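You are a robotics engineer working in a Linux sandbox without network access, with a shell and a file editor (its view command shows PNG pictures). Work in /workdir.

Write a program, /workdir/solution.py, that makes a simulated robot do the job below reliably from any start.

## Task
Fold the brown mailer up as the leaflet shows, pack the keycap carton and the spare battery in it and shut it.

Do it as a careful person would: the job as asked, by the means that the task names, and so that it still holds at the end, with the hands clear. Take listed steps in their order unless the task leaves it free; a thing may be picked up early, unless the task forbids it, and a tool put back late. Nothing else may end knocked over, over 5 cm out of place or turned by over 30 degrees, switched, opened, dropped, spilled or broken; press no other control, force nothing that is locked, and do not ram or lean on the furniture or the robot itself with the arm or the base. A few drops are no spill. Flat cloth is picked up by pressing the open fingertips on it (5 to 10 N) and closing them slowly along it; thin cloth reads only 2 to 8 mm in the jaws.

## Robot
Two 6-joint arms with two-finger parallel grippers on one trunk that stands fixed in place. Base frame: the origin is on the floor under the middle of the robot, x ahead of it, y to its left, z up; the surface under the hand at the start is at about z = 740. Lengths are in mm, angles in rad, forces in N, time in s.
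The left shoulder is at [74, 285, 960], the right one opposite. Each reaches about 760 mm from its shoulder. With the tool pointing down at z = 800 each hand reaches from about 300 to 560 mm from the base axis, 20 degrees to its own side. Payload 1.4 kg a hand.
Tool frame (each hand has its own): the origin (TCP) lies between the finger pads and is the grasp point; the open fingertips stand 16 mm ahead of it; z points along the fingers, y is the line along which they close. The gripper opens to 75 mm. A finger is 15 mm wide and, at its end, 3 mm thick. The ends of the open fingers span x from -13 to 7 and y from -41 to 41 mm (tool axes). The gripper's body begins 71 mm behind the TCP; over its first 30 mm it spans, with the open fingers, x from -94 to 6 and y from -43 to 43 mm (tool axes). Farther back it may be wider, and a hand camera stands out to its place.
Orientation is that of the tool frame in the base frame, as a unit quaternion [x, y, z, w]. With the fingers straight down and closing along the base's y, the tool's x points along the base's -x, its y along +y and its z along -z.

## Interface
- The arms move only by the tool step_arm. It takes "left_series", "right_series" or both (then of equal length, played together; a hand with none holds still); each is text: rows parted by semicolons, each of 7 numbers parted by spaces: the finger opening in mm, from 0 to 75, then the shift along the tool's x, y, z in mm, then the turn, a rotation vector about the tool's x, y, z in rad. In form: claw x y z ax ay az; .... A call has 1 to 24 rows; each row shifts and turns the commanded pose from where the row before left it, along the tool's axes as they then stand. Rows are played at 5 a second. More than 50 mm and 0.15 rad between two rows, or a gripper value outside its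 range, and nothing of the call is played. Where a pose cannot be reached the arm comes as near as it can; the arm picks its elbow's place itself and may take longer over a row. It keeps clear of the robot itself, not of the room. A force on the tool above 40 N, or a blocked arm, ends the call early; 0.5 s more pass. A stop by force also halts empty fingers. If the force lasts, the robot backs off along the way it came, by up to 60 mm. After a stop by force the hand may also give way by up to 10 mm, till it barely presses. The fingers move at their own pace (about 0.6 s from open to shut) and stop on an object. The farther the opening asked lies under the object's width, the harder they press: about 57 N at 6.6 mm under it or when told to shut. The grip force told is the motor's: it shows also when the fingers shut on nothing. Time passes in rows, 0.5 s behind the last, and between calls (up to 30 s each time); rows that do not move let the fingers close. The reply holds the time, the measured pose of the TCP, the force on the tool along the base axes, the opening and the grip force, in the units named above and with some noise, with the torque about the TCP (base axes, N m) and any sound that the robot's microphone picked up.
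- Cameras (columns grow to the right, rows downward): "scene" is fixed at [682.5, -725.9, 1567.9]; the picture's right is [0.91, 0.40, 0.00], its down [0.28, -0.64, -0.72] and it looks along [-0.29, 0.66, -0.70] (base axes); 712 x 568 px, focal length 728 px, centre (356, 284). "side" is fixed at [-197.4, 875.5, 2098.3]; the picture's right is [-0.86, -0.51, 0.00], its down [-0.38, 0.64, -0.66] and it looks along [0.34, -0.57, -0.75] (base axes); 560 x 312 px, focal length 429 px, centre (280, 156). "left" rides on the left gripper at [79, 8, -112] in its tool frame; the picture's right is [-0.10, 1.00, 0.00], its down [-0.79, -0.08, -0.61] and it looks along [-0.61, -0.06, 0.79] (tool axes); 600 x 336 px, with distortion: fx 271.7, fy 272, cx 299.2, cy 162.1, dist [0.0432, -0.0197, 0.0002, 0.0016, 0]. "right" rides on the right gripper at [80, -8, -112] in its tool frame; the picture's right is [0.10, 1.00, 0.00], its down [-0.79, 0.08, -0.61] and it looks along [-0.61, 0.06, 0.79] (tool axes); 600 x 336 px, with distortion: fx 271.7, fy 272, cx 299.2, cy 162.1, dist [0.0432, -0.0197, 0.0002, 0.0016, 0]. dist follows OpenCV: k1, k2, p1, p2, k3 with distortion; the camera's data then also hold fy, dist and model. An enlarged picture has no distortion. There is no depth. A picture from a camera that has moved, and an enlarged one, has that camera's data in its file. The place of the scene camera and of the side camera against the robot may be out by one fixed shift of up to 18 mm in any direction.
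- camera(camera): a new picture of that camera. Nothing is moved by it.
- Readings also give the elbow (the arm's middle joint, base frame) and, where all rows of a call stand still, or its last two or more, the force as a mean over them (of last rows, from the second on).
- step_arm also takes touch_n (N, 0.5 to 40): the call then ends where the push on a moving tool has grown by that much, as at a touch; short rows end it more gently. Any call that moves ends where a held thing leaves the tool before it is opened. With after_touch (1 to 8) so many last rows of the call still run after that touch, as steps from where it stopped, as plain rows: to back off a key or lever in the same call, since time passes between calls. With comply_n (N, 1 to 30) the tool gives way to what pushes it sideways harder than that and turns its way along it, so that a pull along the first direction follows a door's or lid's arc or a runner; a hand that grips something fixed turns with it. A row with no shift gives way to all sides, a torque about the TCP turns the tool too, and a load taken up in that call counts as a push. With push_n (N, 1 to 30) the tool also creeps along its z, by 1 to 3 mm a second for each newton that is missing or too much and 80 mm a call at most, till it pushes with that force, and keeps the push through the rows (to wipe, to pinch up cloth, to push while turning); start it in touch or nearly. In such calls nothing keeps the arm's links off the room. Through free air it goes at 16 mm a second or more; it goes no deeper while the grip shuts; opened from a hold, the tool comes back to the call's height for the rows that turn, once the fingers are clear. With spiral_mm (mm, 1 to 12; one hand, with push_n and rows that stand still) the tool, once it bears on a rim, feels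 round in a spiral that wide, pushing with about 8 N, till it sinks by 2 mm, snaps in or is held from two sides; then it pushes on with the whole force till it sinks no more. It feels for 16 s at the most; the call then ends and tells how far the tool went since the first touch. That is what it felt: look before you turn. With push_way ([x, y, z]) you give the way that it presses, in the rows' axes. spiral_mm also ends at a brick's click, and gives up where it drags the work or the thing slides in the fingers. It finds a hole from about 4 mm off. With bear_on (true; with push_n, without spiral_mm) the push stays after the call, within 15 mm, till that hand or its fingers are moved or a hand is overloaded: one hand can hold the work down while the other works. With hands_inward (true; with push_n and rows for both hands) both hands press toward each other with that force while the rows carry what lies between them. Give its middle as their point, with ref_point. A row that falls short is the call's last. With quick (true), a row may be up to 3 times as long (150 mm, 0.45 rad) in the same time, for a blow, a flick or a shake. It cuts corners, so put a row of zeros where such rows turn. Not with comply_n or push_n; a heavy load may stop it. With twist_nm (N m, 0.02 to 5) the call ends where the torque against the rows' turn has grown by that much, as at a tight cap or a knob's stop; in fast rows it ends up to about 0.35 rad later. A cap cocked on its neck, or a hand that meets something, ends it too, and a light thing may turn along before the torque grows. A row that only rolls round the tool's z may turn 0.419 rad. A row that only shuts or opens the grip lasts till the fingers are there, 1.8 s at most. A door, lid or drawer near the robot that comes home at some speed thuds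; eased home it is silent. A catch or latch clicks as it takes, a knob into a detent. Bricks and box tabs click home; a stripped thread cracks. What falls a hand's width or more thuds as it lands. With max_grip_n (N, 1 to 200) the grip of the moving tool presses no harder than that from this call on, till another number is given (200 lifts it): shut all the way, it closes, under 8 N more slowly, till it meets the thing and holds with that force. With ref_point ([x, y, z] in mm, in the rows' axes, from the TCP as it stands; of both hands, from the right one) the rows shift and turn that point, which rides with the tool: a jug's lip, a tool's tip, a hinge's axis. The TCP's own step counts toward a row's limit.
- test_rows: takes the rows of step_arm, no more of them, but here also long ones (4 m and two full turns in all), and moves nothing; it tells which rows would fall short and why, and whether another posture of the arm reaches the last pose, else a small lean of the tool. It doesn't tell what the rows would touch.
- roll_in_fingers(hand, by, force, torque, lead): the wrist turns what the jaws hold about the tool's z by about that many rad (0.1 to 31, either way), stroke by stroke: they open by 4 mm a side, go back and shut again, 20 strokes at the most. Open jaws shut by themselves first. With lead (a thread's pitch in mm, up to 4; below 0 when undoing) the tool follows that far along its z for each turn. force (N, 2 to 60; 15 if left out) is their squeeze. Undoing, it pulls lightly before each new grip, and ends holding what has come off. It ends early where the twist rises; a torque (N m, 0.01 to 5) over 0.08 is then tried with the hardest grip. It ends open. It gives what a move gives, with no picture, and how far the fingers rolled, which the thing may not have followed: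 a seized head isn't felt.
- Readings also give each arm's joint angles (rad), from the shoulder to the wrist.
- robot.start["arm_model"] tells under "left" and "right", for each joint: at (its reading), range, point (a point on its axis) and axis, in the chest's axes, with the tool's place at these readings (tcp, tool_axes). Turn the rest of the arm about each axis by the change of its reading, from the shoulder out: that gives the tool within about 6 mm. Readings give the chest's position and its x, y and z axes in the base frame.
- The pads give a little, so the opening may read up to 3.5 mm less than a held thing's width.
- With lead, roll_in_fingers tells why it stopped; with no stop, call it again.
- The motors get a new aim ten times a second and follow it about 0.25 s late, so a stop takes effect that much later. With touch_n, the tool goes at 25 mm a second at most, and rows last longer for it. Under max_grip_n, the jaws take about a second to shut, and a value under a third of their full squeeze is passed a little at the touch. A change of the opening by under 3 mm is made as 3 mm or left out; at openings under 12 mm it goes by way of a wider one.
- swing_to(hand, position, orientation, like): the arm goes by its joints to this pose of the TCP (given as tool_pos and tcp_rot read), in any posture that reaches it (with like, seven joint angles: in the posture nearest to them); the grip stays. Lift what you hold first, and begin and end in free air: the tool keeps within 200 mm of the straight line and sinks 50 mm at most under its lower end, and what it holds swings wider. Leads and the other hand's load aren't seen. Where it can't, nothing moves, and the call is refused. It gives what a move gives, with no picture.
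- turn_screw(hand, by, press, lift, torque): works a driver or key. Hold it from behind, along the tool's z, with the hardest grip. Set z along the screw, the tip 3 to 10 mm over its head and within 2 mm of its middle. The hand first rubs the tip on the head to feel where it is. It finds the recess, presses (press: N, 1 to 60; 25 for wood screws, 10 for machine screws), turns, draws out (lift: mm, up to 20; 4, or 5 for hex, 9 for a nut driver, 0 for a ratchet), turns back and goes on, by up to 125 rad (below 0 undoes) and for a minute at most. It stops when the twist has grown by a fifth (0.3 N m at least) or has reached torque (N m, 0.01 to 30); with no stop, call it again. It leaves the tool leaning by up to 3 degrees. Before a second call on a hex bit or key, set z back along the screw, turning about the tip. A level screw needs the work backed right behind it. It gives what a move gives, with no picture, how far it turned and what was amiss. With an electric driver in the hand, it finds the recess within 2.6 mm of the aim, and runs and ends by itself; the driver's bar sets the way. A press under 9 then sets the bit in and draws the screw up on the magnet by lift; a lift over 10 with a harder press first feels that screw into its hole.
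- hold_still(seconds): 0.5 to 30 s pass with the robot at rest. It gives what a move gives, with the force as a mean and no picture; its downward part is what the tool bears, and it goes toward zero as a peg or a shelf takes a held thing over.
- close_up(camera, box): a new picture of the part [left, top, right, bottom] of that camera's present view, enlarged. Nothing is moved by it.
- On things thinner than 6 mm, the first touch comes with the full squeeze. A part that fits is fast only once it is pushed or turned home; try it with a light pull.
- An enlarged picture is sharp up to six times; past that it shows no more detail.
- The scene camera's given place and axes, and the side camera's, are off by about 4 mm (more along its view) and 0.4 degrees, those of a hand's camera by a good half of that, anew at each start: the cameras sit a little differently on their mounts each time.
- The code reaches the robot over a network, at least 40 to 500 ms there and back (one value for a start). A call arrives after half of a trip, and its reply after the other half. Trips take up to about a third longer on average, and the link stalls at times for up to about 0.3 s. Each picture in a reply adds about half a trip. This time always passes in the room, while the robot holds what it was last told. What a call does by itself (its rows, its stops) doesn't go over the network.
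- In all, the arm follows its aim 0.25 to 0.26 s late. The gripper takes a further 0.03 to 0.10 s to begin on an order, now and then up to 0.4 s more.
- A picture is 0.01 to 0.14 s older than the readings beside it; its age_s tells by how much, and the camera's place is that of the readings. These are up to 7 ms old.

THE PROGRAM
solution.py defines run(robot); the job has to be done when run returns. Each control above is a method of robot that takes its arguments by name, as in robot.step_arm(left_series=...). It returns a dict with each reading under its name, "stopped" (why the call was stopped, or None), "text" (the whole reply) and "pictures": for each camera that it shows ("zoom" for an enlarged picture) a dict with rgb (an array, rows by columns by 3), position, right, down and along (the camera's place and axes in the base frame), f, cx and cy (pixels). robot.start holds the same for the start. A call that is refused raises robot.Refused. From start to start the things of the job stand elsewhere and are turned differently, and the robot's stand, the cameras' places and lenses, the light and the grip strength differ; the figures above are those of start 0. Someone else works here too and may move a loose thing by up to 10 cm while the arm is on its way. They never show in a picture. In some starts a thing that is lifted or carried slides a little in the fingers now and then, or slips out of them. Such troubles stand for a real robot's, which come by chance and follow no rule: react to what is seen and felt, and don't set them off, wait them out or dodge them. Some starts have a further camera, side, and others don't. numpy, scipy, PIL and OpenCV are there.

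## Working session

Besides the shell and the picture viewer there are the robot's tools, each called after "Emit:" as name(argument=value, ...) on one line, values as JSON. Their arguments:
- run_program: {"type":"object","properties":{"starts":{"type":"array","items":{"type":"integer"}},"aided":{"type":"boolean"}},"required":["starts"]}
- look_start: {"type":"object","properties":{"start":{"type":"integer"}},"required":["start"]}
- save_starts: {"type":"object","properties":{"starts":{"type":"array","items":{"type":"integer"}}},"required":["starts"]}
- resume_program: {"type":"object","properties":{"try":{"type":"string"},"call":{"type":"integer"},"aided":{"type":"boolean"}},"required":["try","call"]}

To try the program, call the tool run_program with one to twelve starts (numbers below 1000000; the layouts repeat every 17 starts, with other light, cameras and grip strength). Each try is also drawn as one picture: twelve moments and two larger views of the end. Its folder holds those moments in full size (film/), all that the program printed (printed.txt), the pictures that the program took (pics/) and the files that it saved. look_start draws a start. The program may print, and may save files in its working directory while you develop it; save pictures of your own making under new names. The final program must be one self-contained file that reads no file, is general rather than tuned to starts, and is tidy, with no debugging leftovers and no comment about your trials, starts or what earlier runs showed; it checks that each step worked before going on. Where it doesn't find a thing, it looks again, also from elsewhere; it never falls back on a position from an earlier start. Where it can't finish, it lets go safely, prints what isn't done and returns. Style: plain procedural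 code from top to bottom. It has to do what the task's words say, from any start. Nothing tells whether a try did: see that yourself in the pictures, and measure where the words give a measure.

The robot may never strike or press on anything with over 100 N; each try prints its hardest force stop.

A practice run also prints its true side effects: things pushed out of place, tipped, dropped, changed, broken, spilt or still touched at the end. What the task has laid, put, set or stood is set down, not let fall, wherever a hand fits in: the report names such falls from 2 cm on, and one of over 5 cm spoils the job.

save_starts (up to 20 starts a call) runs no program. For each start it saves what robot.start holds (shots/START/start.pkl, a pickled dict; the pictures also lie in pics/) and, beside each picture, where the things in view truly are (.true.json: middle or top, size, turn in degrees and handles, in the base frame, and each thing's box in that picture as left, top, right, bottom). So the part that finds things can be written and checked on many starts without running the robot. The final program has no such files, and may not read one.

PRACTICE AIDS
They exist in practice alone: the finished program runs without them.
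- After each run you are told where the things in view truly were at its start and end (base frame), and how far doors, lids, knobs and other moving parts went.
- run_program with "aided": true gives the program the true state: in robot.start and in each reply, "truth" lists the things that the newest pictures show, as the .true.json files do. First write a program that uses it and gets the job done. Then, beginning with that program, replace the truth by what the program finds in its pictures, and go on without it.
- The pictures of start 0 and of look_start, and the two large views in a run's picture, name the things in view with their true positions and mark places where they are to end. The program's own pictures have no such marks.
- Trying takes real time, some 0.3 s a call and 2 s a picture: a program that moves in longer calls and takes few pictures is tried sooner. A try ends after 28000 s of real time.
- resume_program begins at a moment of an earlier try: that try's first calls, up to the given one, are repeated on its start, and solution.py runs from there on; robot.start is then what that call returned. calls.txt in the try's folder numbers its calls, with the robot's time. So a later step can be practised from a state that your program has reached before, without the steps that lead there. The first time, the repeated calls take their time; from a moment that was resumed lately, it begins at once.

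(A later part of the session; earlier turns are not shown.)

```bash
cd /workdir && cat src/a_base.py && cat src/i_run.py
```

```text
"""Fold the brown mailer, pack the keycap carton and the spare battery in it and shut it.

Lengths are in mm, forces in N and angles in degrees, except joint angles (rad). The mailer's frame has its origin
under the middle of its floor, X along the floor's long side and Y toward the lid. Work is described for the right
end of the mailer and mirrored for the left end: the "work" hand is the one at that end, the other one is "hold".
"""
from contextlib import suppress

import cv2
import numpy as np
from scipy.spatial import cKDTree
from scipy.spatial.transform import Rotation

HANDS = ("left", "right")
TABLE = 740.0
EX, EY, UP = np.eye(3)
ZERO = np.zeros(3)
TIP = np.array([0.0, 0.0, 16.0])
JOINTS = [0, 1, 3, 4, 5, 6]
STIFFNESS = np.array([80.0, 80.0, 80.0, 10.0, 10.0, 10.0])
FRICTION_LAG = np.radians([0.3, 0.67, 0.6, 0.4, 0.43, 0.36])
GEAR_PLAY = np.radians([0.15, 0.1, 0.1, 0.4, 0.2, 0.07])
GEAR_FLEX = np.radians([0.05, 0.05, 0.12, 0.3, 0.4, 0.3])
AS_DRAWN = np.zeros(6)

S = {}


class Trouble(Exception):
    """A step did not go as planned."""


# ---------------------------------------------------------------- geometry

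def unit(v):
    return np.asarray(v, float) / np.linalg.norm(v)


def cos_sin(angle):
    return np.cos(np.radians(angle)), np.sin(np.radians(angle))


def heading(angle):
    return np.array([*cos_sin(angle), 0.0])


def wrap(angle, period=360):
    return (angle + period / 2) % period - period / 2


def cross(a, b):
    a, b = np.asarray(a, float), np.asarray(b, float)
    return a[..., [1, 2, 0]] * b[..., [2, 0, 1]] - a[..., [2, 0, 1]] * b[..., [1, 2, 0]]


def rot(vector):
    return cv2.Rodrigues(np.asarray(vector, float))[0]


def turn(axis, angle):
    return rot(unit(axis) * np.radians(angle))


def rotvec(R):
    return Rotation.from_matrix(R).as_rotvec()


def frame(z, x):
    z = unit(z)
    x = unit(x - z * np.dot(x, z))
    return np.column_stack([x, cross(z, x), z])


def tilt(R, toward, angle):
    return turn(cross(UP, toward), angle) @ R


def ori(roll, lean_x=0, lean_y=0):
    """The tool pointing down with its camera toward the heading roll, then its wrist leant toward +X and +Y."""
    R = frame(-UP, heading(roll))
    lean = np.tan(np.radians([lean_x, lean_y, 0]))
    return tilt(R, lean, np.degrees(np.arctan(np.linalg.norm(lean)))) if lean.any() else R


def fingertip(R, toward, off):
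    """In tool axes, the point beside the tip's middle on the side that faces toward."""
    return TIP + [0, np.sign(R[:, 1] @ toward) * off, 0]


# ---------------------------------------------------------------- arms

def load_arm(start, h):
    model, chest = start["arm_model"][h], np.array(start["chest position"])
    u, _, v = np.linalg.svd(np.array(model["tool_axes"]).T)
    limits = np.array(model["range"])[JOINTS]
    limits[2, 0] += 0.15
    return dict(at=np.array(model["at"])[JOINTS], limits=limits, points=np.array(model["point"])[JOINTS] + chest,
                axes=[unit(model["axis"][j]) for j in JOINTS], p=np.array(model["tcp"]) + chest, R=u @ v)


def chain(h, q, foot=None):
    """The tool's pose, and a point on and the direction of each joint's axis; foot shifts and turns the whole arm."""
    arm, foot = S["arm"][h], S["x"][SLOT[h]:SLOT[h] + 6] if foot is None else foot
    R, points, axes = rot(np.radians(foot[3:])), [], []
    t = foot[:3] + arm["points"][0] - R @ arm["points"][0]
    for point, axis, angle in zip(arm["points"], arm["axes"], q - arm["at"]):
        points.append(R @ point + t)
        axes.append(R @ axis)
        Q = rot(axis * angle)
        R, t = R @ Q, t + R @ (point - Q @ point)
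    return R @ arm["p"] + t, R @ arm["R"], np.array(points), np.array(axes)


def fk(h, q, foot=None):
    return chain(h, q, foot)[:2]


def ik(h, p, R, q, rounds=40, foot=None):
    limits = S["arm"][h]["limits"]
    for _ in range(rounds):
        now_p, now_R, points, axes = chain(h, q, foot)
        miss = np.r_[p - now_p, 200 * rotvec(R @ now_R.T)]
        if np.linalg.norm(miss) < 0.02:
            break
        J = np.vstack([cross(axes, now_p - points).T, 200 * axes.T])
        for _ in range(3):
            step = np.linalg.solve(J.T @ J + 20 * np.eye(6), J.T @ miss)
            at_limit = (q <= limits[:, 0]) & (step < 0) | (q >= limits[:, 1]) & (step > 0)
            if not at_limit.any():
                break
            J[:, at_limit] = 0
        q = np.clip(q + step * min(1, 0.5 / max(np.abs(step).max(), 1e-9)), limits[:, 0], limits[:, 1])
    return q, np.linalg.norm(miss)


def levers(h, q, at):
    """Joint torque (N m) for each newton at the tool point at."""
    p, R, points, axes = chain(h, q)
    return cross(axes, (p + R @ at - points) / 1000)


def call(control, **arguments):
    reply = getattr(S["robot"], control)(**arguments)
    S["read"].update(reply)
    S["clicks"] += str(reply.get("heard") or "").count("click")
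    return reply


def read_pose(h):
    return np.array(S["read"][h + "_tool_pos"]), Rotation.from_quat(S["read"][h + "_tcp_rot"]).as_matrix()


def read_joints(h):
    return ik(h, *read_pose(h), np.array(S["read"][h + "_joint angles"])[JOINTS], foot=AS_DRAWN)[0]


def offsets(h):
    return np.radians(S["x"][SLOT[h] + 6:SLOT[h] + 12])


def sag(h, q):
    """How far the links give way behind their motors, under their weight and the hand's push."""
    _, R, points, axes = chain(h, q)
    middles = [(points[1] + points[2]) / 2, (points[2] + points[3]) / 2, points[3], points[4], points[5] + 30 * R[:, 2]]
    torque = -levers(h, q, TIP) @ S["push"][h]
    for last, (middle, newtons) in enumerate(zip(middles, (12, 10, 4, 4, 7)), 2):
        torque[:last] -= (cross(axes, middle - points) @ UP)[:last] * newtons / 1000
    return GEAR_FLEX * torque + GEAR_PLAY * np.tanh(torque / 0.06 - S["slide"][h] * [3, 0, 0, 0, 0, 3])


def true_joints(h):
    q = read_joints(h)
    return q + offsets(h) + sag(h, q)


def gap(role):
    return S["read"][hand(role) + "_grip_width"]


def resync(h):
    S["slide"][h], S["trim"][h], S["push"][h] = np.zeros(6), np.zeros(6), ZERO
    S["q"][h] = S["aim"][h] = true_joints(h)
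    S["sent"][h], S["command"][h] = read_joints(h), read_pose(h)


def hand(role):
    return role if role in HANDS else HANDS[(S["side"] > 0) == (role == "work")]


def work_axes():
    return S["frame"][1] * [S["side"], 1, 1]


def use_frame(pose=None):
    """Waypoints are given from now on in this frame; without one, in the mailer's as it was last seen."""
    pose = S["x"][BOX:BOX + 3] if pose is None else pose
    S["frame"] = np.array([pose[0], pose[1], TABLE]), turn(UP, pose[2])


def spot(p, R, grip=None, at=TIP, push=ZERO, **pace):
    """A waypoint in the base frame: the tool point at is at p and pushes on what it touches with the force push."""
    return dict(p=np.array(p, float), R=R, grip=grip, at=np.array(at, float), push=np.array(push, float), **pace)


def way(p, R, grip=None, at=TIP, push=ZERO, **pace):
    """The same in the mailer's frame, mirrored while the left end is worked on."""
    B, mirror = work_axes(), np.array([1, S["side"], 1])
    return spot(S["frame"][0] + B @ p, B @ R * mirror, grip, at * mirror, B @ push, **pace)


def tip(h, at=TIP):
    p, R = fk(h, true_joints(h))
    return p + R @ at


def where(role, at=TIP):
    return work_axes().T @ (tip(hand(role), at) - S["frame"][0])


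def joints_for(h, p, R, at, q):
    """Joint angles near q that bring the tool point at to p; at full stretch the wrist leans toward the shoulder a little."""
    for lean in range(0, 13, 2):
        leant = tilt(R, (S["arm"][h]["points"][0] - p) * [1, 1, 0], lean)
        found, miss = ik(h, p - leant @ at, leant, q)
        if miss < 6:
            return found
    raise Trouble("the %s arm cannot reach" % h)


def straight(h, ways, mm):
    """Joint angles, push and grip for each row of straight lines through the waypoints."""
    track, q, push, grip = [], S["q"][h], S["push"][h], S["grip"][h]
    for w in ways:
        new_grip = grip if w["grip"] is None else w["grip"]
        at = w["at"] + EY * np.sign(w["at"][1]) * (grip - new_grip) / 2 * w.get("on_pad", False)
        p, R = fk(h, q)
        p, swing = p + R @ at, rotvec(w["R"] @ R.T)
        rows = w.get("rows") or int(np.ceil(max(
            np.linalg.norm(w["p"] - p) / w.get("mm", mm) - 0.05, np.linalg.norm(swing) / 0.11,
            np.linalg.norm(w["push"] - push) / 4, abs(new_grip - grip) / 25, 1)))
        for t in np.arange(1, rows + 1) / rows:
            row_at, row_push = at + (w["at"] - at) * t, push + (w["push"] - push) * t
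            q = joints_for(h, p + (w["p"] - p) * t, rot(swing * t) @ R, row_at, q)
            track.append((q, levers(h, q, row_at) @ row_push / STIFFNESS + S["trim"][h], grip + (new_grip - grip) * t, row_push))
        push, grip = w["push"], new_grip
    return track


def send(poses, **options):
    """Plays rows of (position, axes, grip); tells why they stopped, if they did."""
    for first in range(0, len(next(iter(poses.values()))), 24):
        series = {}
        for h, rows in poses.items():
            text = []
            for p, R, grip in rows[first:first + 24]:
                old_p, old_R = S["command"][h]
                text.append("%.1f %.3f %.3f %.3f %.5f %.5f %.5f" % (grip, *old_R.T @ (p - old_p), *rotvec(old_R.T @ R)))
                S["command"][h], S["grip"][h] = (p, R), grip
            series[h + "_series"] = ";".join(text)
        try:
            reply = call("step_arm", **series, **options)
        except S["robot"].Refused as refusal:
            return str(refusal)
        if reply["stopped"] or "out of reach" in reply["text"]:
            return reply["stopped"] or "out of reach"
    return None


def play(tracks, **options):
    """Commands the joints beyond their goals by what friction and the wanted push will take away."""
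    count, poses = max(map(len, tracks.values())), {h: [] for h in tracks}
    idle = {h: [(S["q"][h], S["aim"][h] - S["q"][h], S["grip"][h], S["push"][h])] for h in HANDS}
    rows = [{h: track[min(k, len(track) - 1)] for h, track in {**idle, **tracks}.items()} for k in range(count)]
    for row in rows:
        legs = {}
        for h in tracks:
            (q, give, grip, push), limits = row[h], S["arm"][h]["limits"]
            S["slide"][h] = np.clip(S["slide"][h] + (q + give - S["aim"][h]) / 0.002, -1, 1)
            S["q"][h], S["aim"][h], S["push"][h] = q, q + give, push
            motors = q + give + FRICTION_LAG * S["slide"][h] - offsets(h) - sag(h, q)
            S["sent"][h] = np.clip(motors, limits[:, 0] + 0.01, limits[:, 1] - 0.01)
            (p0, R0), (p1, R1) = (poses[h][-1] if poses[h] else S["command"][h])[:2], fk(h, S["sent"][h], AS_DRAWN)
            legs[h] = p0, R0, p1 - p0, rotvec(R1 @ R0.T), grip
        parts = int(np.ceil(max(max(np.linalg.norm(leg[2]) / 48, np.linalg.norm(leg[3]) / 0.145, 1) for leg in legs.values())))
        for h, (p0, R0, shift, swing, grip) in legs.items():
            poses[h] += [(p0 + shift * t, rot(swing * t) @ R0, grip) for t in np.arange(1, parts + 1) / parts]
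    stop = send(poses, **options)
    if stop:
        S["adrift"] = True
        for h in HANDS:
            resync(h)
        if stop == "out of reach":
            anchor()
        count = np.argmin([sum(np.linalg.norm(row[h][0] - S["q"][h]) for h in HANDS) for row in rows])
    S["trail"] += rows[:count]
    if stop and "held thing" in stop and not S["carrying"]:
        play({h: [row[h] for row in rows[count:]] for h in HANDS}, **options)
    elif stop:
        raise Trouble(stop)


def back_out():
    """Both hands go back along the way they came since their last rest, without pushing."""
    rows = [{h: (S["q"][h], None, S["grip"][h]) for h in HANDS}]
    for row in S["trail"][::-1]:
        if any(abs(row[h][0] - rows[-1][h][0]).max() > 0.02 or abs(row[h][2] - rows[-1][h][2]) > 5 for h in HANDS):
            rows.append(row)
    play({h: [(row[h][0], np.zeros(6), row[h][2], ZERO) for row in rows] for h in HANDS})


def move(mm=30, options={}, **ways):
    """Straight lines through the waypoints given for each hand."""
    play({hand(role): straight(hand(role), path, mm) for role, path in ways.items()}, **options)


def trim(h, gain=0.7):
    """From now on the joints are commanded farther by a part of what they have fallen short."""
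    S["trim"][h] = S["trim"][h] + gain * (S["q"][h] - true_joints(h))


def settle(h, w):
    """To a waypoint in free air, making up for what the soft joints fall short; gives that extra."""
    for _ in range(3):
        p, R = fk(h, S["q"][h])
        extra = np.clip(p + R @ TIP - tip(h), -12, 12)
        move(10, **{h: [dict(w, p=w["p"] + extra)]})
        if np.linalg.norm(w["p"] - tip(h)) < 1.5:
            break
    return extra


def lift_off():
    """Each hand sets down what it still holds, opens a little and rises, as far as it will go."""
    for h in HANDS:
        S["trim"][h], R = np.zeros(6), fk(h, S["q"][h])[1]
        if S["grip"][h] == 0 and gap(h) > 30:
            with suppress(Trouble):
                move(8, **{h: [spot([*tip(h)[:2], TABLE + 5], R)]})
        p = tip(h)
        with suppress(Trouble):
            move(15, **{h: [spot(p, R, min(75, gap(h) + 8), rows=3), spot([*p[:2], max(p[2], TABLE + 140)], R)]})


def anchor():
    """A stop leaves the commanded poses slightly unknown; this sets them anew."""
    for h in HANDS * S["adrift"]:
        p, R = S["command"][h]
        with suppress(S["robot"].Refused):
            call("swing_to", hand=h, position=p.tolist(), orientation=Rotation.from_matrix(R).as_quat().tolist(),
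                 like=S["read"][h + "_joint angles"])
    S["adrift"] = False


def posture(h, w):
    """Joint angles for a waypoint, with the elbow up, and by how much they miss it."""
    arm = S["arm"][h]
    out = w["p"] - arm["points"][0]
    guess = np.array([np.arctan2(out[1], out[0]) * arm["axes"][0][2], 0.8, 1.5, 0.7, 1.57, 0])
    return ik(h, w["p"] - w["R"] @ w["at"], w["R"], guess, 100)


def arc(h, w, bulge=ZERO):
    """Rows to a waypoint that turn the joints evenly, but without sinking on the way; bulge bends the way aside."""
    q, miss = posture(h, w)
    if miss > 6:
        raise Trouble("the %s arm cannot reach" % h)
    poses = [fk(h, between) for between in np.linspace(S["q"][h], q, 9)]
    length = max(max(np.linalg.norm(a[0] - b[0]) / 40, np.linalg.norm(rotvec(a[1].T @ b[1])) / 0.125) for a, b in zip(poses, poses[1:]))
    track, grip = [], S["grip"][h] if w["grip"] is None else w["grip"]
    for t in np.linspace(0, 1, int(8 * length + np.linalg.norm(bulge) / 12) + 2)[1:]:
        between = S["q"][h] + (q - S["q"][h]) * t
        p, R = fk(h, between)
        p[2] = max(p[2], poses[0][0][2] * (1 - t) + poses[-1][0][2] * t)
        track.append((ik(h, p + bulge * min(1, 4 * t, 4 - 4 * t), R, between)[0], np.zeros(6), grip, ZERO))
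    return track


def swing(**goals):
    play({hand(role): arc(hand(role), w) for role, w in goals.items()})


def wait(seconds):
    call("hold_still", seconds=seconds)


# ---------------------------------------------------------------- the job

# Where each hand looks from at the beginning: the fingertips' place, and the hand's roll and leans.
SURVEY = [([330, -40, 210], (0, 0, 0)), ([300, -70, 200], (-90, 0, 5)), ([130, -80, 200], (-90, 0, 0)),
          ([150, 0, 170], (0, 10, 0)), ([150, 50, 150], (45, 15, 5)), ([170, -10, 110], (0, 35, 0)),
          ([130, -70, 130], (-45, 20, -20)), ([110, -20, 150], (-150, 25, -5))]


def begin(robot):
    S.update(robot=robot, read=dict(robot.start), arm={h: load_arm(robot.start, h) for h in HANDS}, x=FIRST_GUESS.copy(),
             clicks=0, locked=set(), ranges={}, side=1, trail=[], place=None, carrying=None, adrift=False,
             q={}, aim={}, sent={}, slide={}, trim={}, push={}, command={})
    S["grip"], S["scene"] = {h: gap(h) for h in HANDS}, make_view(robot.start["pictures"]["scene"], "scene")
    for h in HANDS:
        resync(h)


def survey():
    """Finds the blank, the table and the things, and calibrates the arms and cameras on the blank's outline."""
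    for _ in range(3):
        views = []
        use_frame([370, 0, -90])
        for i, (p, lean) in enumerate(SURVEY):
            goals = {}
            for S["side"] in (-1, 1):
                goals[hand("work")] = way(p, ori(*lean), 0)
            swing(**goals)
            views += [photograph(h) for h in HANDS]
            if i in (0, 3):
                views.append(whole_scene())
        good = views
        for _ in range(2):
            S["x"], S["doubt"] = FIRST_GUESS.copy(), np.diag(FIRST_DOUBT ** 2)
            find_blank([aim_view(view, S["x"]) for view in good][2:7])
            fit_blank(good)
            count, good = len(good), [view for view in good if share([view]) > 0.12 or agreement([view], S["x"])[1].sum() < 30]
            if len(good) == count or len(good) < 14:
                break
        for h in HANDS:
            resync(h)
        if len(good) >= 14:
            break
    else:
        raise Trouble("the flat mailer was not found")
    map_table(views)
    rest()
    for name in ITEMS:
        S[name] = find_item(views, name)
        if S[name] is None:
            S[name] = look_around(name)
            rest()


def achieve(task, step, lacking, tries, tolerance=0):
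    """Does a step until the pictures show that nothing is lacking."""
    slack = 1.7
    for attempt in range(tries):
        if lacking() <= 0:
            return
        slide_mailer(S["place"], slack)
        try:
            step(attempt)
            rest()
        except Trouble as trouble:
            print("%s: %s" % (task, trouble))
            slack = 0.8 if "reach" in str(trouble) else slack
            recover()
        find_mailer()
    if lacking() > tolerance:
        raise Trouble("could not " + task)


def make_room():
    """Chooses where the mailer is to be folded, and takes the things out of its way."""
    first = {side: work_place([338, -60 * side, -90 - 5 * side], [(-14 * side, 38), (-8 * side, -16), (0, 0)]) for side in (1, -1)}
    S["first side"] = min(first, key=lambda side: first[side][0] - 10 * side)
    S["places"] = first[S["first side"]][1], work_place([378, 0, -90], [(-85, -25), (85, -25), (-85, 25), (85, 25)])[1]
    beside_wings = carry(np.array([(x, y, 0) for x in (-215, 215) for y in range(20, 161, 20)]), ZERO, S["places"][1])
    S["swept"] = np.vstack([swept_places(S["x"][BOX:BOX + 3], S["places"]), beside_wings])
    for name in ITEMS:
        handle(name, put_aside, out_of_the_way)
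    find_mailer()


def fold_front_and_back():
    S["side"] = S["first side"]
    slide_mailer(S["places"][0])
    achieve("fold the front wall", raise_front, lambda: 82 - angle("front"), 4, 12)
    achieve("fold the back wall", raise_back, lambda: 79 - angle("back"), 4, 12)
    slide_mailer(S["places"][1])


def fold_all_ears():
    for S["side"] in (1, -1):
        achieve("fold the ears", fold_ears, lambda: EAR_FOLDED - min(angle("front ear"), angle("back ear")), 3, 15)


def fold_side_walls():
    for S["side"] in (1, -1):
        S["clicks"] = 0
        achieve("lock the side wall", build_side, lambda: named("inner") not in S["locked"], 4)


def pack_things():
    handle("battery", pack, packed)
    middle, half, _ = in_mailer("battery")
    S["filled to"] = middle[0] + half[0]
    handle("carton", pack, packed)


def close_mailer():
    for S["side"] in (1, -1):
        achieve("fold the lid's wing", fold_wing, lambda: WING_FOLDED - angle("wing"), 4, 4)
    achieve("shut the lid", shut_lid, lambda: max(87 - angle("lid"), 45 - angle("tuck"), 100 * (0.15 - S["match"])), 4, 2)


def run(robot):
    begin(robot)
    steps = [("finding the mailer and the things", survey), ("making room", make_room),
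             ("the front and back walls", fold_front_and_back), ("the ears", fold_all_ears),
             ("the side walls", fold_side_walls), ("packing", pack_things), ("shutting the lid", close_mailer)]
    for done, (_, step) in enumerate(steps):
        try:
            step()
        except Trouble as trouble:
            print("Stopped: %s. Not done: %s." % (trouble, ", ".join(name for name, _ in steps[done:])))
            lift_off()
            return
    print("The mailer is folded, packed and shut.")
```

```bash
cd /workdir && cat src/d_look.py && cat src/h_shut.py
```

```text
def photograph(camera):
    """A view from a hand's camera, or the part of the scene camera's view that holds the mailer."""
    if camera != "scene":
        return make_view(call("camera", camera=hand(camera))["pictures"][hand(camera)], hand(camera))
    wide, middle = aim_view(S["scene"], S["x"]), np.r_[S["x"][BOX:BOX + 2], TABLE + 50]
    size = np.array(wide["dark"].shape[::-1])
    half = size * min(0.5, 240 * wide["f"][0] / np.linalg.norm(middle - wide["eye"]) / size[1])
    centre = np.clip(project(wide, middle)[0], half, size - half)
    box = np.clip([centre - half, centre + half], 0, size).ravel().tolist()
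    return make_view(call("close_up", camera=camera, box=box)["pictures"]["zoom"], camera)


def pose_grid(pose, shifts, turns):
    return pose + np.stack(np.meshgrid(shifts, shifts, turns), -1).reshape(-1, 3)


def carry_all(points, pose, poses):
    """The points as they ride along from pose to each of the poses."""
    (c, s), (x, y) = cos_sin(poses[:, 2:] - pose[2]), (points[:, :2] - pose[:2]).T
    return np.dstack([poses[:, :1] + c * x - s * y, poses[:, 1:2] + s * x + c * y, points[:, 2] + 0 * c])


def search_pose(views, span, step, reach):
    """Moves the estimate to the place within span mm where the edges fit best."""
    pose, count = S["x"][BOX:BOX + 3], int(span / step)
    poses = pose_grid(pose, step * np.arange(-count, count + 1), step / 3 * np.arange(-count, count + 1))
    score = -0.1 * np.linalg.norm((poses - pose) * [1, 1, 3], axis=1)
    for view in views:
        _, points, along = visible_edges(S["x"], view["eye"])
        points, along = points[::3], along[::3]
        for yaw in np.unique(poses[:, 2]):
            these, middle = poses[:, 2] == yaw, np.r_[pose[:2], yaw]
            runs = np.diff([project(view, carry(p, pose, middle))[0] for p in (points, points + along)], axis=0)[0]
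            uv, ok = project(view, carry_all(points, pose, poses[these]))
            score[these] += (evidence(view, reach)[(direction_bin(runs), *pixel(view, uv))] * ok).sum(1)
    S["x"][BOX:BOX + 3] = poses[score.argmax()]


def search_creases(views, ranges):
    """Tries the creases through their ranges, from the floor outward: first a crease together with the next one, then each alone."""
    names = sorted(ranges, key=NAMES.index)
    pairs = [[PANELS[name][0], name] for name in names if PANELS[name][0] in ranges and name.split()[-1] not in ("ear", "wing")]
    rounds = [(pair, 5, 8) for pair in pairs] + [([name], 3, 4) for name in names if name not in sum(pairs, [])]
    for group, step, reach in sorted(rounds, key=lambda round: NAMES.index(round[0][-1])) + [([name], 2, 3) for name in names]:
        names = [name for name in names if name not in group]
        counted = 1 - CARRIED[:, [NAMES.index(name) - 1 for name in names]].max(1, initial=0)
        slots, x, scores = [CREASE[name] for name in group], S["x"].copy(), []
        sweeps = [np.arange(ranges[name][0], ranges[name][1] + 1, step) for name in group]
        tried = np.dstack(np.meshgrid(*sweeps)).reshape(-1, len(group))
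        for x[slots] in tried:
            scores.append(agreement(views, x, reach)[0] @ counted)
        S["x"][slots] = tried[(scores - 0.05 * abs(tried - S["x"][slots]).sum(1)).argmax()]


def named(name):
    return name if name in CREASE else ("right " if S["side"] > 0 else "left ") + name


def angle(name):
    return S["x"][CREASE[named(name)]]


def expect(angles):
    for name, value in angles.items():
        S["x"][CREASE[named(name)]] = value


def share(views):
    """From -1 to 1: how well the views bear the estimate out."""
    total, count = agreement(views, S["x"])
    return total.sum() / (count.sum() + 20)


def suspect(ranges):
    """Notes creases that the next look has to search for, each with the range that it may be in."""
    S["ranges"].update({named(name): span for name, span in ranges.items()})


def measure(views, ranges):
    """Fits the expected shape, and the one found by searching the doubtful creases; keeps what the pictures bear out better."""
    believed, results = S["x"].copy(), []
    for doubtful in ({}, {name: span for name, span in ranges.items() if name not in S["locked"]})[:1 + bool(ranges)]:
        S["x"] = believed.copy()
        search_creases(views, doubtful)
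        fit(views, np.r_[3, 3, 1, [0.05 if name in S["locked"] else 3 if abs(angle(name)) > 2 else 0.5 for name in CREASE]])
        results.append((agreement(views, S["x"])[0].sum(), S["x"].copy()))
    S["x"] = max(results, key=lambda result: result[0])[1]


def glance(ranges, camera="work"):
    """Measures creases with one hand's camera alone."""
    measure([photograph(camera)], {named(name): span for name, span in ranges.items()})


def look():
    """Measures the mailer's pose and its creases with three cameras; searches farther where they fit badly."""
    views, believed, results = [photograph(camera) for camera in ("left", "right", "scene")], S["x"].copy(), []
    for spans in ([(24, 4, 4)], [(130, 10, 9), (12, 3, 3)]):
        S["x"] = believed.copy()
        for span in spans:
            search_pose(views, *span)
        measure(views, S["ranges"])
        results.append((share(views), S["x"].copy()))
        if results[-1][0] > 0.4:
            break
    S["match"], best = max(results, key=lambda result: result[0])
    if S["match"] < 0:
        S["x"] = believed
        raise Trouble("the mailer does not show as expected")
    S["x"], S["ranges"] = best, {}
    return views


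def whole_scene():
    return make_view(call("camera", camera="scene")["pictures"]["scene"], "scene")


def find_mailer():
    """Looks at the mailer; where it does not show as expected, looks again from higher up and searches all around."""
    try:
        look()
    except Trouble as trouble:
        print("%s: looking again" % trouble)
        use_frame([370, 0, -90])
        move(work=[way([170, -20, 220], ori(0, 10, -5), 0)], hold=[way([-170, -20, 220], ori(180, -10, -5), 0)])
        search_pose([aim_view(view, S["x"]) for view in (photograph("left"), photograph("right"), whole_scene())], 300, 20, 14)
        suspect({name: (angle(name) - 45, angle(name) + 45) for name in CREASE if abs(angle(name)) > 8 and name not in S["ranges"]})
        look()


# ---------------------------------------------------------------- the things to be packed

ITEMS = {"battery": (70, 38, 18), "carton": (95, 50, 17)}
FLOOR = 3


def item_tone(view, name):
    """How far each pixel's colour is from the table's toward the orange battery's or the green carton's, up to 1."""
    if name not in view:
        red = cv2.GaussianBlur(view["colour"][..., 1], (0, 0), 1)
        red -= np.median(red[(view["tint"] > 0.3) & ~view["dark"]])
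        view[name] = np.clip(red / 1.8 if name == "battery" else -red / 1.6, 0, 1)
    return view[name]


def behind_wall(eye, points):
    """Whether the line of sight to these points inside the mailer misses its opening."""
    crossing = points + (eye - points) * (TABLE + 63 - points[..., 2:]) / (eye - points)[..., 2:]
    return (abs(carry(crossing, S["x"][BOX:BOX + 3], ZERO)[..., :2]) > [77, 50]).any(-1)


def item_scores(view, name, poses, base, margin):
    """For each pose and side of the thing, how much more its colour shows just inside its outline than outside."""
    length, width, height = ITEMS[name]
    out = np.repeat([EX, EY, -EX, -EY], 9, 0)
    rim = (out + cross(UP, out) * np.tile(np.linspace(-0.8, 0.8, 9), 4)[:, None]) * [length / 2, width / 2, 0]
    inner, outer = [carry_all(rim + out * d, ZERO, poses) for d in (-margin, margin)]
    hides_foot = ((view["eye"] - inner) * (outer - inner)).sum(2, keepdims=True) < 0
    tones = []
    for points in (inner, outer):
        points = points + UP * (TABLE + base + height * hides_foot)
        uv, ok = project(view, points, hands=False)
        if base == FLOOR:
            ok &= ~behind_wall(view["eye"], points)
        tones.append(np.where(ok, sample(item_tone(view, name), uv), np.nan))
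    return np.nan_to_num(tones[0] - tones[1]).reshape(-1, 4, 9).mean(2)


def fit_item(views, name, place, base=0):
    """The thing's pose near place, and how clearly its two worst opposite sides show."""
    pose, turns = np.r_[place[:2], 0], np.arange(0, 180, 10)
    for step in (6, 2, 0.7):
        poses = pose_grid(pose, step * np.arange(-4, 5), turns)
        sides = np.array([item_scores(view, name, poses, base, max(step, 2.5)) for view in views])
        best = sides.sum((0, 2)).argmax()
        pose, turns = poses[best], step * np.arange(-3, 4) / 2
    return pose, sides[:, best].max(0).reshape(2, 2).mean(0).min()


def find_item(views, name, base=0):
    """Searches the table within reach for the thing; None where it does not show."""
    grid, votes, found = table_grid(base + 12, 5), 0, []
    for view in views:
        uv, ok = project(view, grid, hands=False)
        votes = votes + ok * (sample(item_tone(view, name), uv) > 0.85)
    votes = cv2.GaussianBlur(votes.astype(np.float32), (0, 0), 3) * (grid[..., 0] > 90) * (grid[..., 0] < 720)
    for _ in range(3):
        place = grid.reshape(-1, 3)[votes.argmax()]
        votes *= np.linalg.norm(grid - place, axis=2) > 60
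        found.append(fit_item(views, name, place, base))
    pose, clarity = max(found, key=lambda candidate: candidate[1])
    return pose if clarity > 0.4 else None


# ---------------------------------------------------------------- shutting

WING_FOLDED = 87


def fold_wing(attempt):
    """One finger of the open hand folds the wing far over, while the other one backs the lid."""
    (Q, t), (c, s), peak = panel("lid"), cos_sin(68), 160 + 4 * attempt

    def on_lid(x, z, grip, push=ZERO, up=44, yaw=15, back=0, **pace):
        R = Q @ turn(-EY, yaw) @ turn(-EX, back) @ frame([-s, -c, 0], np.array([c, -s, 0]))
        return way(Q @ [x, 115 + up, 1.5 + z] + t, R, grip, fingertip(R, Q[:, 2], grip / 2), Q @ push, on_pad=True, **pace)

    def behind(angle, grip, push, off, skew=0, r=40, **more):
        radial, across = swung(EX, angle)
        point = 76.7 * EX + r * radial - off * across
        return on_lid(point[0], point[2], grip, push * swung(EX, angle + skew)[1], **more)

    def braced(*ways):
        ways = [dict(w, rows=w.get("rows", 4)) for w in ways]
        move(work=ways, hold=[brace(-(work_axes().T @ w["push"]) * [0.8, 0.8, 0] - UP, w["rows"]) for w in ways])

    suspect({"lid": LID_BACK, "wing": (0, 120)})
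    move(hold=hold_down(np.array([-6, -8, 19]), ori(180, -30, -16), 75), work=[way([200, 0, 130], ori(0, 35, -5), 50)])
    move(work=[on_lid(175, 10, 50, up=90, yaw=30), on_lid(160, -15, 50, up=65, yaw=30, back=12),
               on_lid(122, -22, 50, yaw=30, back=12, mm=15)])
    braced(behind(0, 50, 1, 11, 45, 43, yaw=30, back=12, rows=2), behind(18, 50, 4, 4, 40, yaw=30, back=12),
           behind(35, 50, 4.2, 3, 30, yaw=30, back=12), behind(55, 50, 4, 3, 20, yaw=25, back=8))
    grip, end = 52 * cos_sin(peak - 15)[1] + 3, 52 * swung(EX, peak)[0]
    braced(behind(90, 54, 3.8, 1.5), behind(120, 50, 4, 1.5, -20, up=48), on_lid(43, 33, grip + 4, [-3.5, 0, -1], 52),
           on_lid(69.7 + end[0], end[2] - 0.5, grip, [-1.5, 0, 0], 55, rows=3))
    wait(3)
    braced(on_lid(42, 48, 60, up=55), on_lid(62, 63, 72, up=55, rows=3))
    move(work=[on_lid(110, 68, 72, up=58), on_lid(165, 56, 66, up=85)])
    move(hold=let_go(75), work=[way([200, 0, 130], ori(0, 35, -5), 0)])
    expect({"wing": 90, "lid": angle("lid") - 1})


WIDE, TUCKED = 130, 116
# As the lid comes down: how far it stands open, how far from their creases the fingers touch the tuck and the lid,
# how far the fingertip stands off the lid, the hand's lean, and its push toward the back.
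CLOSING = np.array([(18, 23, 65, 0, 45, 1.3), (31, 30, 65, 0, 45, 1.3), (45, 35, 65, 0, 50, 0.6), (60, 39, 65, 0, 55, 0),
                    (85, 40, 76, 0, 55, 0), (100, 41, 84, 0, 55, -0.2), (WIDE, 42, 88, 9, 55, -0.8)])


def astride(opening, down=3, up=0, off=0, tuck=TUCKED, **pace):
    """One fingertip of the right hand on the tuck and the other one on the lid, which stands open by opening."""
    on_tuck, on_lid, clear, lean, push = [np.interp(opening, CLOSING[:, 0], column) for column in CLOSING.T[1:]]
    (along_lid, across_lid), (along_tuck, across_tuck) = swung(-EY, opening), swung(-EY, opening - tuck)
    front = 105 * along_lid + on_tuck * along_tuck + 1.5 * across_tuck
    span = on_lid * along_lid + (clear + off) * across_lid - front
    z = ori(0, lean, min(-3, -np.degrees(np.arctan2(span[2], span[1]))))[:, 2]
    span[0] = -(span @ z) / z[0]
    R, grip = frame(z, cross(-span, z)), min(75, np.linalg.norm(span))
    return way(front + [24, 53, 62.5 + up], R, grip, fingertip(R, -EY, grip / 2) + 6.5 * EX,
               down * np.array([0, push / 3, -1]), on_pad=True, **pace)


def fold_tuck():
    """The left hand pinches the tuck and bends it forward, leaning the lid back; the right hand takes it over."""
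    (c, s), now = cos_sin(46), 90 - angle("lid")
    square, first = frame([-s, -c, 0], np.array([c, -s, 0])), np.clip(angle("tuck"), now - 98, now - 14)

    def pinch(opening, tuck, grip, down=0, back=0, out=0, r=38, **pace):
        poses = folded(dict(back=90, lid=90 - opening, tuck=tuck))
        Q, t = poses["tuck"]
        at = TIP + square.T @ (out * square[:, 2] - r * EY)
        return way(Q @ [14, 220, 1.5] + t, Q @ square, grip, at, poses["lid"][0] @ [0, -down, -back], **pace)

    S["side"], steadied = -1, first < 35
    parked, leant = way([-170, 20, 150], ori(180, -40, -10), 50), ori(180, -28, -12)
    move(hold=hold_down(np.array([-32, -8, 19]), leant, 75) if steadied else [parked], work=[way([150, -10, 170], ori(0, 40, -10), 50)])
    move(work=[pinch(now, first + 9 * steadied, 50, out=80), pinch(now, first, 50, mm=15)])
    move(work=[pinch(now, first, 0, rows=5), pinch(now, first, 0, rows=3)])
    if not 1 < gap("work") < 4:
        raise Trouble("the tuck is not between the fingers")
    move(work=[pinch(now + 4, first + 12 * steadied, 0, 3, 1, rows=3), pinch(WIDE, max(first, 54), 0, 4, 2, rows=6)])
    if steadied:
        move(hold=let_go(25) + [way([-72, -14, 95], leant), parked])
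    move(work=[pinch(WIDE, TUCKED, 0, 4, 1.8, rows=10)])
    expect({"lid": 90 - WIDE, "tuck": TUCKED})
    ease = [pinch(WIDE, TUCKED, 0, 1, 1.2, rows=5)]
    leave = [pinch(WIDE, TUCKED, 16, rows=4), pinch(WIDE, TUCKED - 2, 16, r=70, out=15, mm=12), pinch(WIDE, 100, 16, r=77, out=50)]
    S["side"] = 1
    move(work=[way([130, 50, 190], ori(0, 50, -5)), astride(WIDE, 0, 35, 14), astride(WIDE, 0, 10, 10, mm=15)])
    move(work=[astride(WIDE, 2.3, off=2, rows=5)], hold=ease)
    move(work=[astride(WIDE, 2.7, off=2, rows=4)], hold=leave[:1])
    trim("right")
    move(work=[astride(WIDE, rows=2)], hold=leave[1:])


def push_tuck_in():
    """The tuck has sprung out of a half shut lid: a fingertip pushes it toward the hinge, while the other hand holds the mailer."""
    now, first = 90 - angle("lid"), angle("tuck")
    toward = -work_axes() @ swung(-EY, now - 24)[0]
    move(hold=[way([-130, -20, 140], ori(230, -20, -15))] + hold_down(np.array([-86, -10, 64]), ori(270, -22, -20), 60),
         work=[way([130, -20, 190], ori(0, 45, -5), 70), astride(now, 0, 35, 14, first), astride(now, 0, 6, 14, first, mm=12)])
    parts = np.linspace(0.2, 1, 5)
    move(work=[dict(astride(now, 0, 0, 14, first + (TUCKED - first) * t), push=3 * t * toward, rows=3) for t in parts],
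         hold=[brace(-2 * t * EY, 3) for t in parts])
    for opening in np.linspace(now, 19, int(now / 7)):
        move(8, work=[dict(astride(opening), push=2.5 * toward - 1.5 * UP)])
        trim("right")
    move(hold=let_go(60), work=[astride(19, rows=5)])


def lower_lid():
    """The right hand brings the lid down, keeping the tuck bent, while the left hand's camera watches."""
    move(hold=[way([-150, -20, 150], ori(195, -24, -5), 75)])
    for opening in (121, 110, 100, 90, 80, 71, 63, 56, 49, 42, 36, 30, 24, 19):
        trim("right")
        move(8, work=[astride(opening)])
        expect({"lid": 88 - opening})
        suspect({"lid": (-42, max(95 - opening, 20))})
        if opening > 33:
            glance({"lid": (64 - opening, 99 - opening), "tuck": (72, 141)}, "left")
            use_frame()
            if angle("tuck") < 103 or angle("lid") < 72 - opening:
                raise Trouble("the lid or its tuck does not follow the fingers")


def shut_lid(attempt):
    S["side"] = 1
    R = work_axes().T @ astride(24)["R"]

    def on_lid(opening, push=0, up=0, **pace):
        along, across = swung(-EY, opening)
        return way([24, 53, 62.5 + up] + 65 * along + 1.5 * across, R, 75, fingertip(R, EY, 37.5) + 6.5 * EX,
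                   -push * across, on_pad=True, **pace)

    suspect({"lid": (-42, 45), "tuck": (0, 111)})
    opening = 90 - angle("lid")
    if opening > 85:
        fold_tuck()
    try:
        if opening > 85:
            lower_lid()
        elif opening > 30:
            push_tuck_in()
        else:
            move(work=[on_lid(opening, up=50), on_lid(opening, up=5, mm=12)])
        suspect({"lid": (-42, 93)})
        for opening in np.linspace(min(opening, 17), 0, 4):
            trim("right")
            move(6, work=[on_lid(opening, 3, rows=8 if S["grip"]["right"] < 70 else None)])
        move(work=[on_lid(0, 10)])
        wait(10 + 5 * attempt)
        expect({"lid": 90, "tuck": 90, "left wing": 90, "right wing": 90})
    finally:
        S["trim"]["right"] = np.zeros(6)
        p, R = tip("right"), fk("right", S["q"]["right"])[1]
        move(10, work=[spot(p, R, 75, rows=4), spot(p + 30 * UP, R), spot(p + 50 * UP - 70 * R[:, 2], R, mm=30)])
        S["trail"] = []
```

```bash
cd /workdir && cat dev/z_debug.py && cat dev/mk.sh && cat dev/sub.py
```

```text
# ================================================================ practice only
import pickle, time, glob, sys, traceback
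np.set_printoptions(precision=1, suppress=True, linewidth=220)
D = dict(calls=0, truth={}, looks=[], skip=None, off=None, last={})
TN = {"front wall": "front", "back wall": "back", "lid": "lid", "tuck flap": "tuck"}
for _w in ("left ", "right "): TN.update({_w + a: _w + b for a, b in (("front ear", "front ear"), ("back ear", "back ear"), ("lid wing", "wing"), ("outer wall", "outer"), ("wall top", "top"), ("inner wall", "inner"))})
SH = lambda n: n.replace("left ", "L").replace("right ", "R").replace("front ear", "fe").replace("back ear", "be")
def print(*a):
    with open("log.txt", "a") as f: f.write(" ".join(str(x) for x in a) + "\n")
_call = call
def call(control, **k):
    r = _call(control, **k); D["calls"] += 1
    if control in ("step_arm", "hold_still", "swing_to"):
        for l in r.get("text", "").split("\n"):
            if not l.startswith(("played all", "t:", "left_", "right_", "chest", "left joints", "right joints", "truth", "taken", "stops so far")): print("   #%d" % D["calls"], l[:200])
    if r.get("stopped") and "force" in r["stopped"]:
        print("   STOPAT", [f.name + ":%d" % f.lineno for f in traceback.extract_stack()[:-1] if f.name not in ("move", "play", "send", "g", "run", "achieve", "<module>", "swing")][-3:], *[(h[0], np.array(r[h + "_contact_force"]).round(), where(h).round(), r[h + "_grip_width"]) for h in HANDS])
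    if r.get("pictures"):
        for t in r.get("truth", []): D["truth"][t["name"]] = dict(t, n=D["calls"])
        D["pic"] = next(iter(r["pictures"].values()))
    return r
def true_state(since):
    T = {n: t for n, t in D["truth"].items() if t["n"] > since}; b = T.get("brown mailer")
    return None if not b else np.array([*b["centre"][:2], b["yaw"]]), {TN[n[13:]]: t["now"] for n, t in T.items() if "now" in t}, b["tilt"] if b else 0
_photograph = photograph
def photograph(camera):
    v = _photograph(camera); D["shot"].append({k: v[k] for k in ("camera", "rgb", "f", "centre", "lens", "p", "R", "doubt", "q") if k in v}); return v
D["shot"] = []
def pushing(role):
    """The force that the fingertips put on what they touch, from how far the soft joints give way."""
    h = hand(role)
    q = read_joints(h)
    give = (S["sent"][h] - FRICTION_LAG * S["slide"][h] - q) / FRICTION_LAG
    J = levers(h, q, TIP) / (STIFFNESS * FRICTION_LAG)[:, None]
    return work_axes().T @ np.linalg.lstsq(J, give, rcond=None)[0]
def where_from(): return "%s:%d" % (sys._getframe(2).f_code.co_name, sys._getframe(2).f_lineno)
def keep(rec):
    D["looks"].append(1); rec.update(shots=D["shot"], t=S["read"]["t"], call=D["calls"], side=S["side"], truth={n: t for n, t in D["truth"].items()}, off=D["off"])
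    with open("looks.pkl", "ab") as f: pickle.dump(rec, f)
_look, _glance, _measure = look, glance, measure
def measure(views, ranges): D["views"] = views; _measure(views, ranges)
def look(): return logged_look(None)
def glance(ranges, camera="work"): logged_look(ranges, camera)
def where_from(n=2): return "%s:%d" % (sys._getframe(n).f_code.co_name, sys._getframe(n).f_lineno)
def logged_look(given, camera=None):
    if D["skip"]: return
    tag = where_from(4) if sys._getframe(2).f_code.co_name == "find_mailer" else where_from(3)
    n0, x0, t0 = D["calls"], S["x"].copy(), time.process_time(); D["shot"] = []; ranges = given or dict(S["ranges"])
    _glance(given, camera) if given else _look(); views = D["views"]; pose, A, tl = true_state(n0); x = S["x"]; s = ""
    keep(dict(kind="look", locked=set(S["locked"]), tag=tag, x0=x0, x=x.copy(), doubt=S["doubt"], ranges={named(n): r for n, r in ranges.items()}, pose=pose, angles=A))
    if pose is not None:
        e = x[BOX:BOX + 3] - pose - D["off"]; e[2] = wrap(e[2]); s = "box %s moved %s err %s%s" % (x[BOX:BOX + 3].round().astype(int), (x - x0)[BOX:BOX + 3].round().astype(int), e, " TILT %.0f" % tl if tl > .6 else "")
        if FIX and np.linalg.norm(e * [1, 1, 2]) > 8:
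            x[BOX:BOX + 3] -= e; s += " FIXBOX"
            if len(views) > 1: use_frame(x[BOX:BOX + 3])
    sh = share(views)
    for n, a in A.items():
        e = x[CREASE[n]] - a
        if abs(e) > 3 or abs(a - D.setdefault("last", {}).get(n, 0)) > 2 or n in map(named, ranges): s += " %s=%.0f%s" % (SH(n), a, "(%+.0f)" % e if abs(e) > 1.5 else ""); D["last"][n] = a
        if FIX and abs(e) > 8: x[CREASE[n]] = a; s += "!"
    print(" look%d #%d t%.0f %s sh%.2f %.1fs" % (len(D["looks"]) - 1, D["calls"], S["read"]["t"], tag, sh, time.process_time() - t0), s, state_text(D.get("at", TIP)) if given else "")
    return views
def peek(tag, cameras=("work",), at=TIP):
    """a picture and the true state, with no effect on the estimate"""
    n0 = D["calls"]; D["shot"] = []
    for c in cameras: photograph(c)
    pose, A, tl = true_state(n0); keep(dict(kind="peek", tag=tag, x0=S["x"].copy(), x=S["x"].copy(), doubt=S["doubt"], ranges={}, pose=pose, angles=A)); s = ""
    if pose is not None and D["off"] is not None:
        e = pose + D["off"] - np.r_[S["frame"][0][:2], np.degrees(np.arctan2(S["frame"][1][1, 0], S["frame"][1][0, 0]))]; s = "box %s %+.0f%s" % ((work_axes()[:2, :2].T @ e[:2]).round().astype(int), wrap(e[2]), " TILT %.0f" % tl if tl > .6 else "")
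    for n, a in A.items():
        if abs(a - D.setdefault("last", {}).get(n, 0)) > 1.5: s += " %s=%.0f" % (SH(n), a); D["last"][n] = a
    if "lock_side" in tag: s = "o/t/i " + " ".join("%.1f" % A.get(named(n), 0) for n in ("outer", "top", "inner", "front ear", "back ear", "front", "back")) + " grip %.1f " % S["read"][hand("work") + "_gripper_force"] + s.split("=")[0][:20]
    print("  peek%d #%d %s" % (len(D["looks"]) - 1, D["calls"], tag), s, state_text(at))
def state_text(at):
    I = lambda v: " ".join("%.0f" % x for x in v); h = hand("work")
    return "F %s / %s " % tuple(I(work_axes().T @ S["read"][hand(r) + "_contact_force"]) for r in ("hold", "work")) + "| H %s (%s) W %s (%s) g%.0f lag %s" % (I(where("hold")), I(pushing("hold")), I(where("work", at)), " ".join("%.1f" % x for x in pushing("work")), gap("work"), I(work_axes().T @ (tip(h, at) - (lambda p, R: p + R @ at)(*fk(h, S["q"][h])))))
_move = move
def move(mm=30, options={}, **ways):
    _move(mm, options, **ways); f = sys._getframe(1); D["at"] = ways["work"][-1]["at"] if "work" in ways else D.get("at", TIP)
    while f.f_code.co_name in ("braced",): f = f.f_back
    if f.f_code.co_name in PEEK: peek("%s:%d" % (f.f_code.co_name, f.f_lineno), PEEK[f.f_code.co_name], ways["work"][-1]["at"] if "work" in ways else TIP)
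_anchor = anchor
def anchor():
    lag = lambda: " ".join(str((tip(h) - (lambda p, R: p + R @ TIP)(*fk(h, S["q"][h]))).round()) for h in HANDS)
    if S["adrift"]: a = lag(); _anchor(); print("   anchored", a, "->", lag())
    elif max(np.linalg.norm(tip(h) - (lambda p, R: p + R @ TIP)(*fk(h, S["q"][h]))) for h in HANDS) > 4.5: print("   lag", lag())
_fit_item = fit_item
def fit_item(views, name, place, base=0):
    D["shot"] = D["shot"][-len(views):]
    r = _fit_item(views, name, place, base); t = D["truth"].get({"battery": "spare battery", "carton": "keycap carton"}[name])
    if sys._getframe(1).f_code.co_name != "find_item":
        keep(dict(kind="item", tag=name, x=S["x"].copy(), x0=S["x"].copy(), place=place, base=base, result=r, pose=None, angles={})); D["shot"] = []
        if t: print("  item%d #%d %s" % (len(D["looks"]) - 1, D["calls"], where_from()), name, r[0], "clar %.2f" % r[1], "err", np.r_[r[0][:2] - t["centre"][:2] - D["off"][:2], wrap(r[0][2] - t["yaw"] - D["off"][2], 180)], "z %.0f tilt %.0f" % (t["centre"][2] - TABLE, t.get("tilt", 0)), "stale" if t["n"] < D["calls"] - 2 else "")
    return r
_rest = rest
def rest():
    if not D["skip"]: _rest()
def late():
    for h in HANDS: S["grip"][h] = gap(h); resync(h)
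    if globals().get("BLIND"): S["adrift"] = True; come_away(); return find_mailer()
    S["adrift"] = True; n = D["calls"]; [photograph(c) for c in ("left", "right", "scene")]; pose, A, _ = true_state(n); S["x"][BOX:BOX + 3] = pose + D["off"]; expect(A); use_frame(); rest(); look()
def staged(f):
    def g(*a, **k):
        if f.__name__ == "slide_mailer" and sys._getframe(1).f_code.co_name in ("achieve", "pack"): return f(*a)
        key = (f.__name__ + " " + " ".join(x for x in a[:1] if isinstance(x, str)) + (" %d" % (17 if a[0] is S.get("places", [0])[0] else 6) if f.__name__ == "slide_mailer" else " " + a[1].__name__ if f.__name__ == "handle" else "") + (" " + "LR"[S["side"] > 0] if f.__name__ == "achieve" else "")).strip()
        if D["skip"] and D["skip"] != key: return
        if D["skip"]: D["skip"] = None; S.update({k: v for k, v in D.pop("state").items() if k not in ("places", "place", "first side", "swept")}); S["place"] = None if f.__name__ == "slide_mailer" else S["places"][not any(w in key for w in ("front wall", "back wall"))]; S["read"].update(S["robot"].start); D.pop("late", 0) and late()
        if any(s in key for s in UNTIL): raise Trouble("stopping before " + key)
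        print("== %s #%d t%.0f" % (key, D["calls"], S["read"]["t"]))
        pickle.dump((key, {k: v for k, v in S.items() if k != "robot"}, {k: D[k] for k in ("calls", "off", "truth")}), open("ck_%d.pkl" % D["calls"], "wb"))
        r = f(*a, **k)
        if f.__name__ == "survey":
            pose = true_state(-1)[0]; D["off"] = S["x"][BOX:BOX + 3] - pose; D["off"][2] = wrap(D["off"][2]); print(" box", S["x"][BOX:BOX + 3], "off", D["off"], "joints", S["x"][6:12], S["x"][24:30], "items", S["battery"], S["carton"])
        return r
    return g
survey, handle, slide_mailer, achieve = map(staged, (survey, handle, slide_mailer, achieve))
_begin = begin
def begin(robot):
    if "arm_model" in robot.start and robot.start["t"] < .1: return _begin(robot)
    best = []
    for path in glob.glob(globals().get("CK") or "/workdir/runs/%03d_*/ck_*.pkl" % RESUME):
        key, state, d = pickle.load(open(path, "rb"))
        best.append((abs(state["read"]["t"] - robot.start["t"]) + sum(np.linalg.norm(np.array(robot.start[h + "_tool_pos"]) - state["read"][h + "_tool_pos"]) for h in HANDS), -d["calls"], key, state, d))
    miss, _, key, state, d = min(best, key=lambda b: b[:2]); state.setdefault("locked", set()); state.setdefault("first side", 1); state.setdefault("places", ([338, -60, -95], [378, 0, -90])); state.setdefault("ranges", {}); state.setdefault("adrift", True); state.setdefault("trim", {h: np.zeros(6) for h in HANDS}); S.update(state, robot=robot); D.update(d, skip=key, state=dict(state)); D["late"] = miss > 5; print("resumed", key, d["calls"], "miss %.1f" % miss)
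_run = run
def run(robot):
    t0 = time.time()
    try: _run(robot)
    except Exception: print(traceback.format_exc())
    peek("end", ("left", "right", "scene")); print("done t%.0f calls %d real %.0f" % (S["read"]["t"], D["calls"], time.time() - t0))
# usage: mk.sh "FIX=1; PEEK={}; UNTIL=[]; RESUME=0"   (no argument: the plain program)
cd /workdir; cat src/*.py > solution.py
if [ -n "$1" ]; then cat dev/z_debug.py >> solution.py; echo "FIX=1; PEEK={}; UNTIL=[]; RESUME=0; $1" >> solution.py; fi
python3 -c "import ast;ast.parse(open('solution.py').read())"; wc -l solution.py
def sub(p, *pairs):
    s=open('/workdir/src/'+p).read()
    for a,b in pairs:
        assert s.count(a)==1,(p,a,s.count(a)); s=s.replace(a,b)
    open('/workdir/src/'+p,'w').write(s)
```

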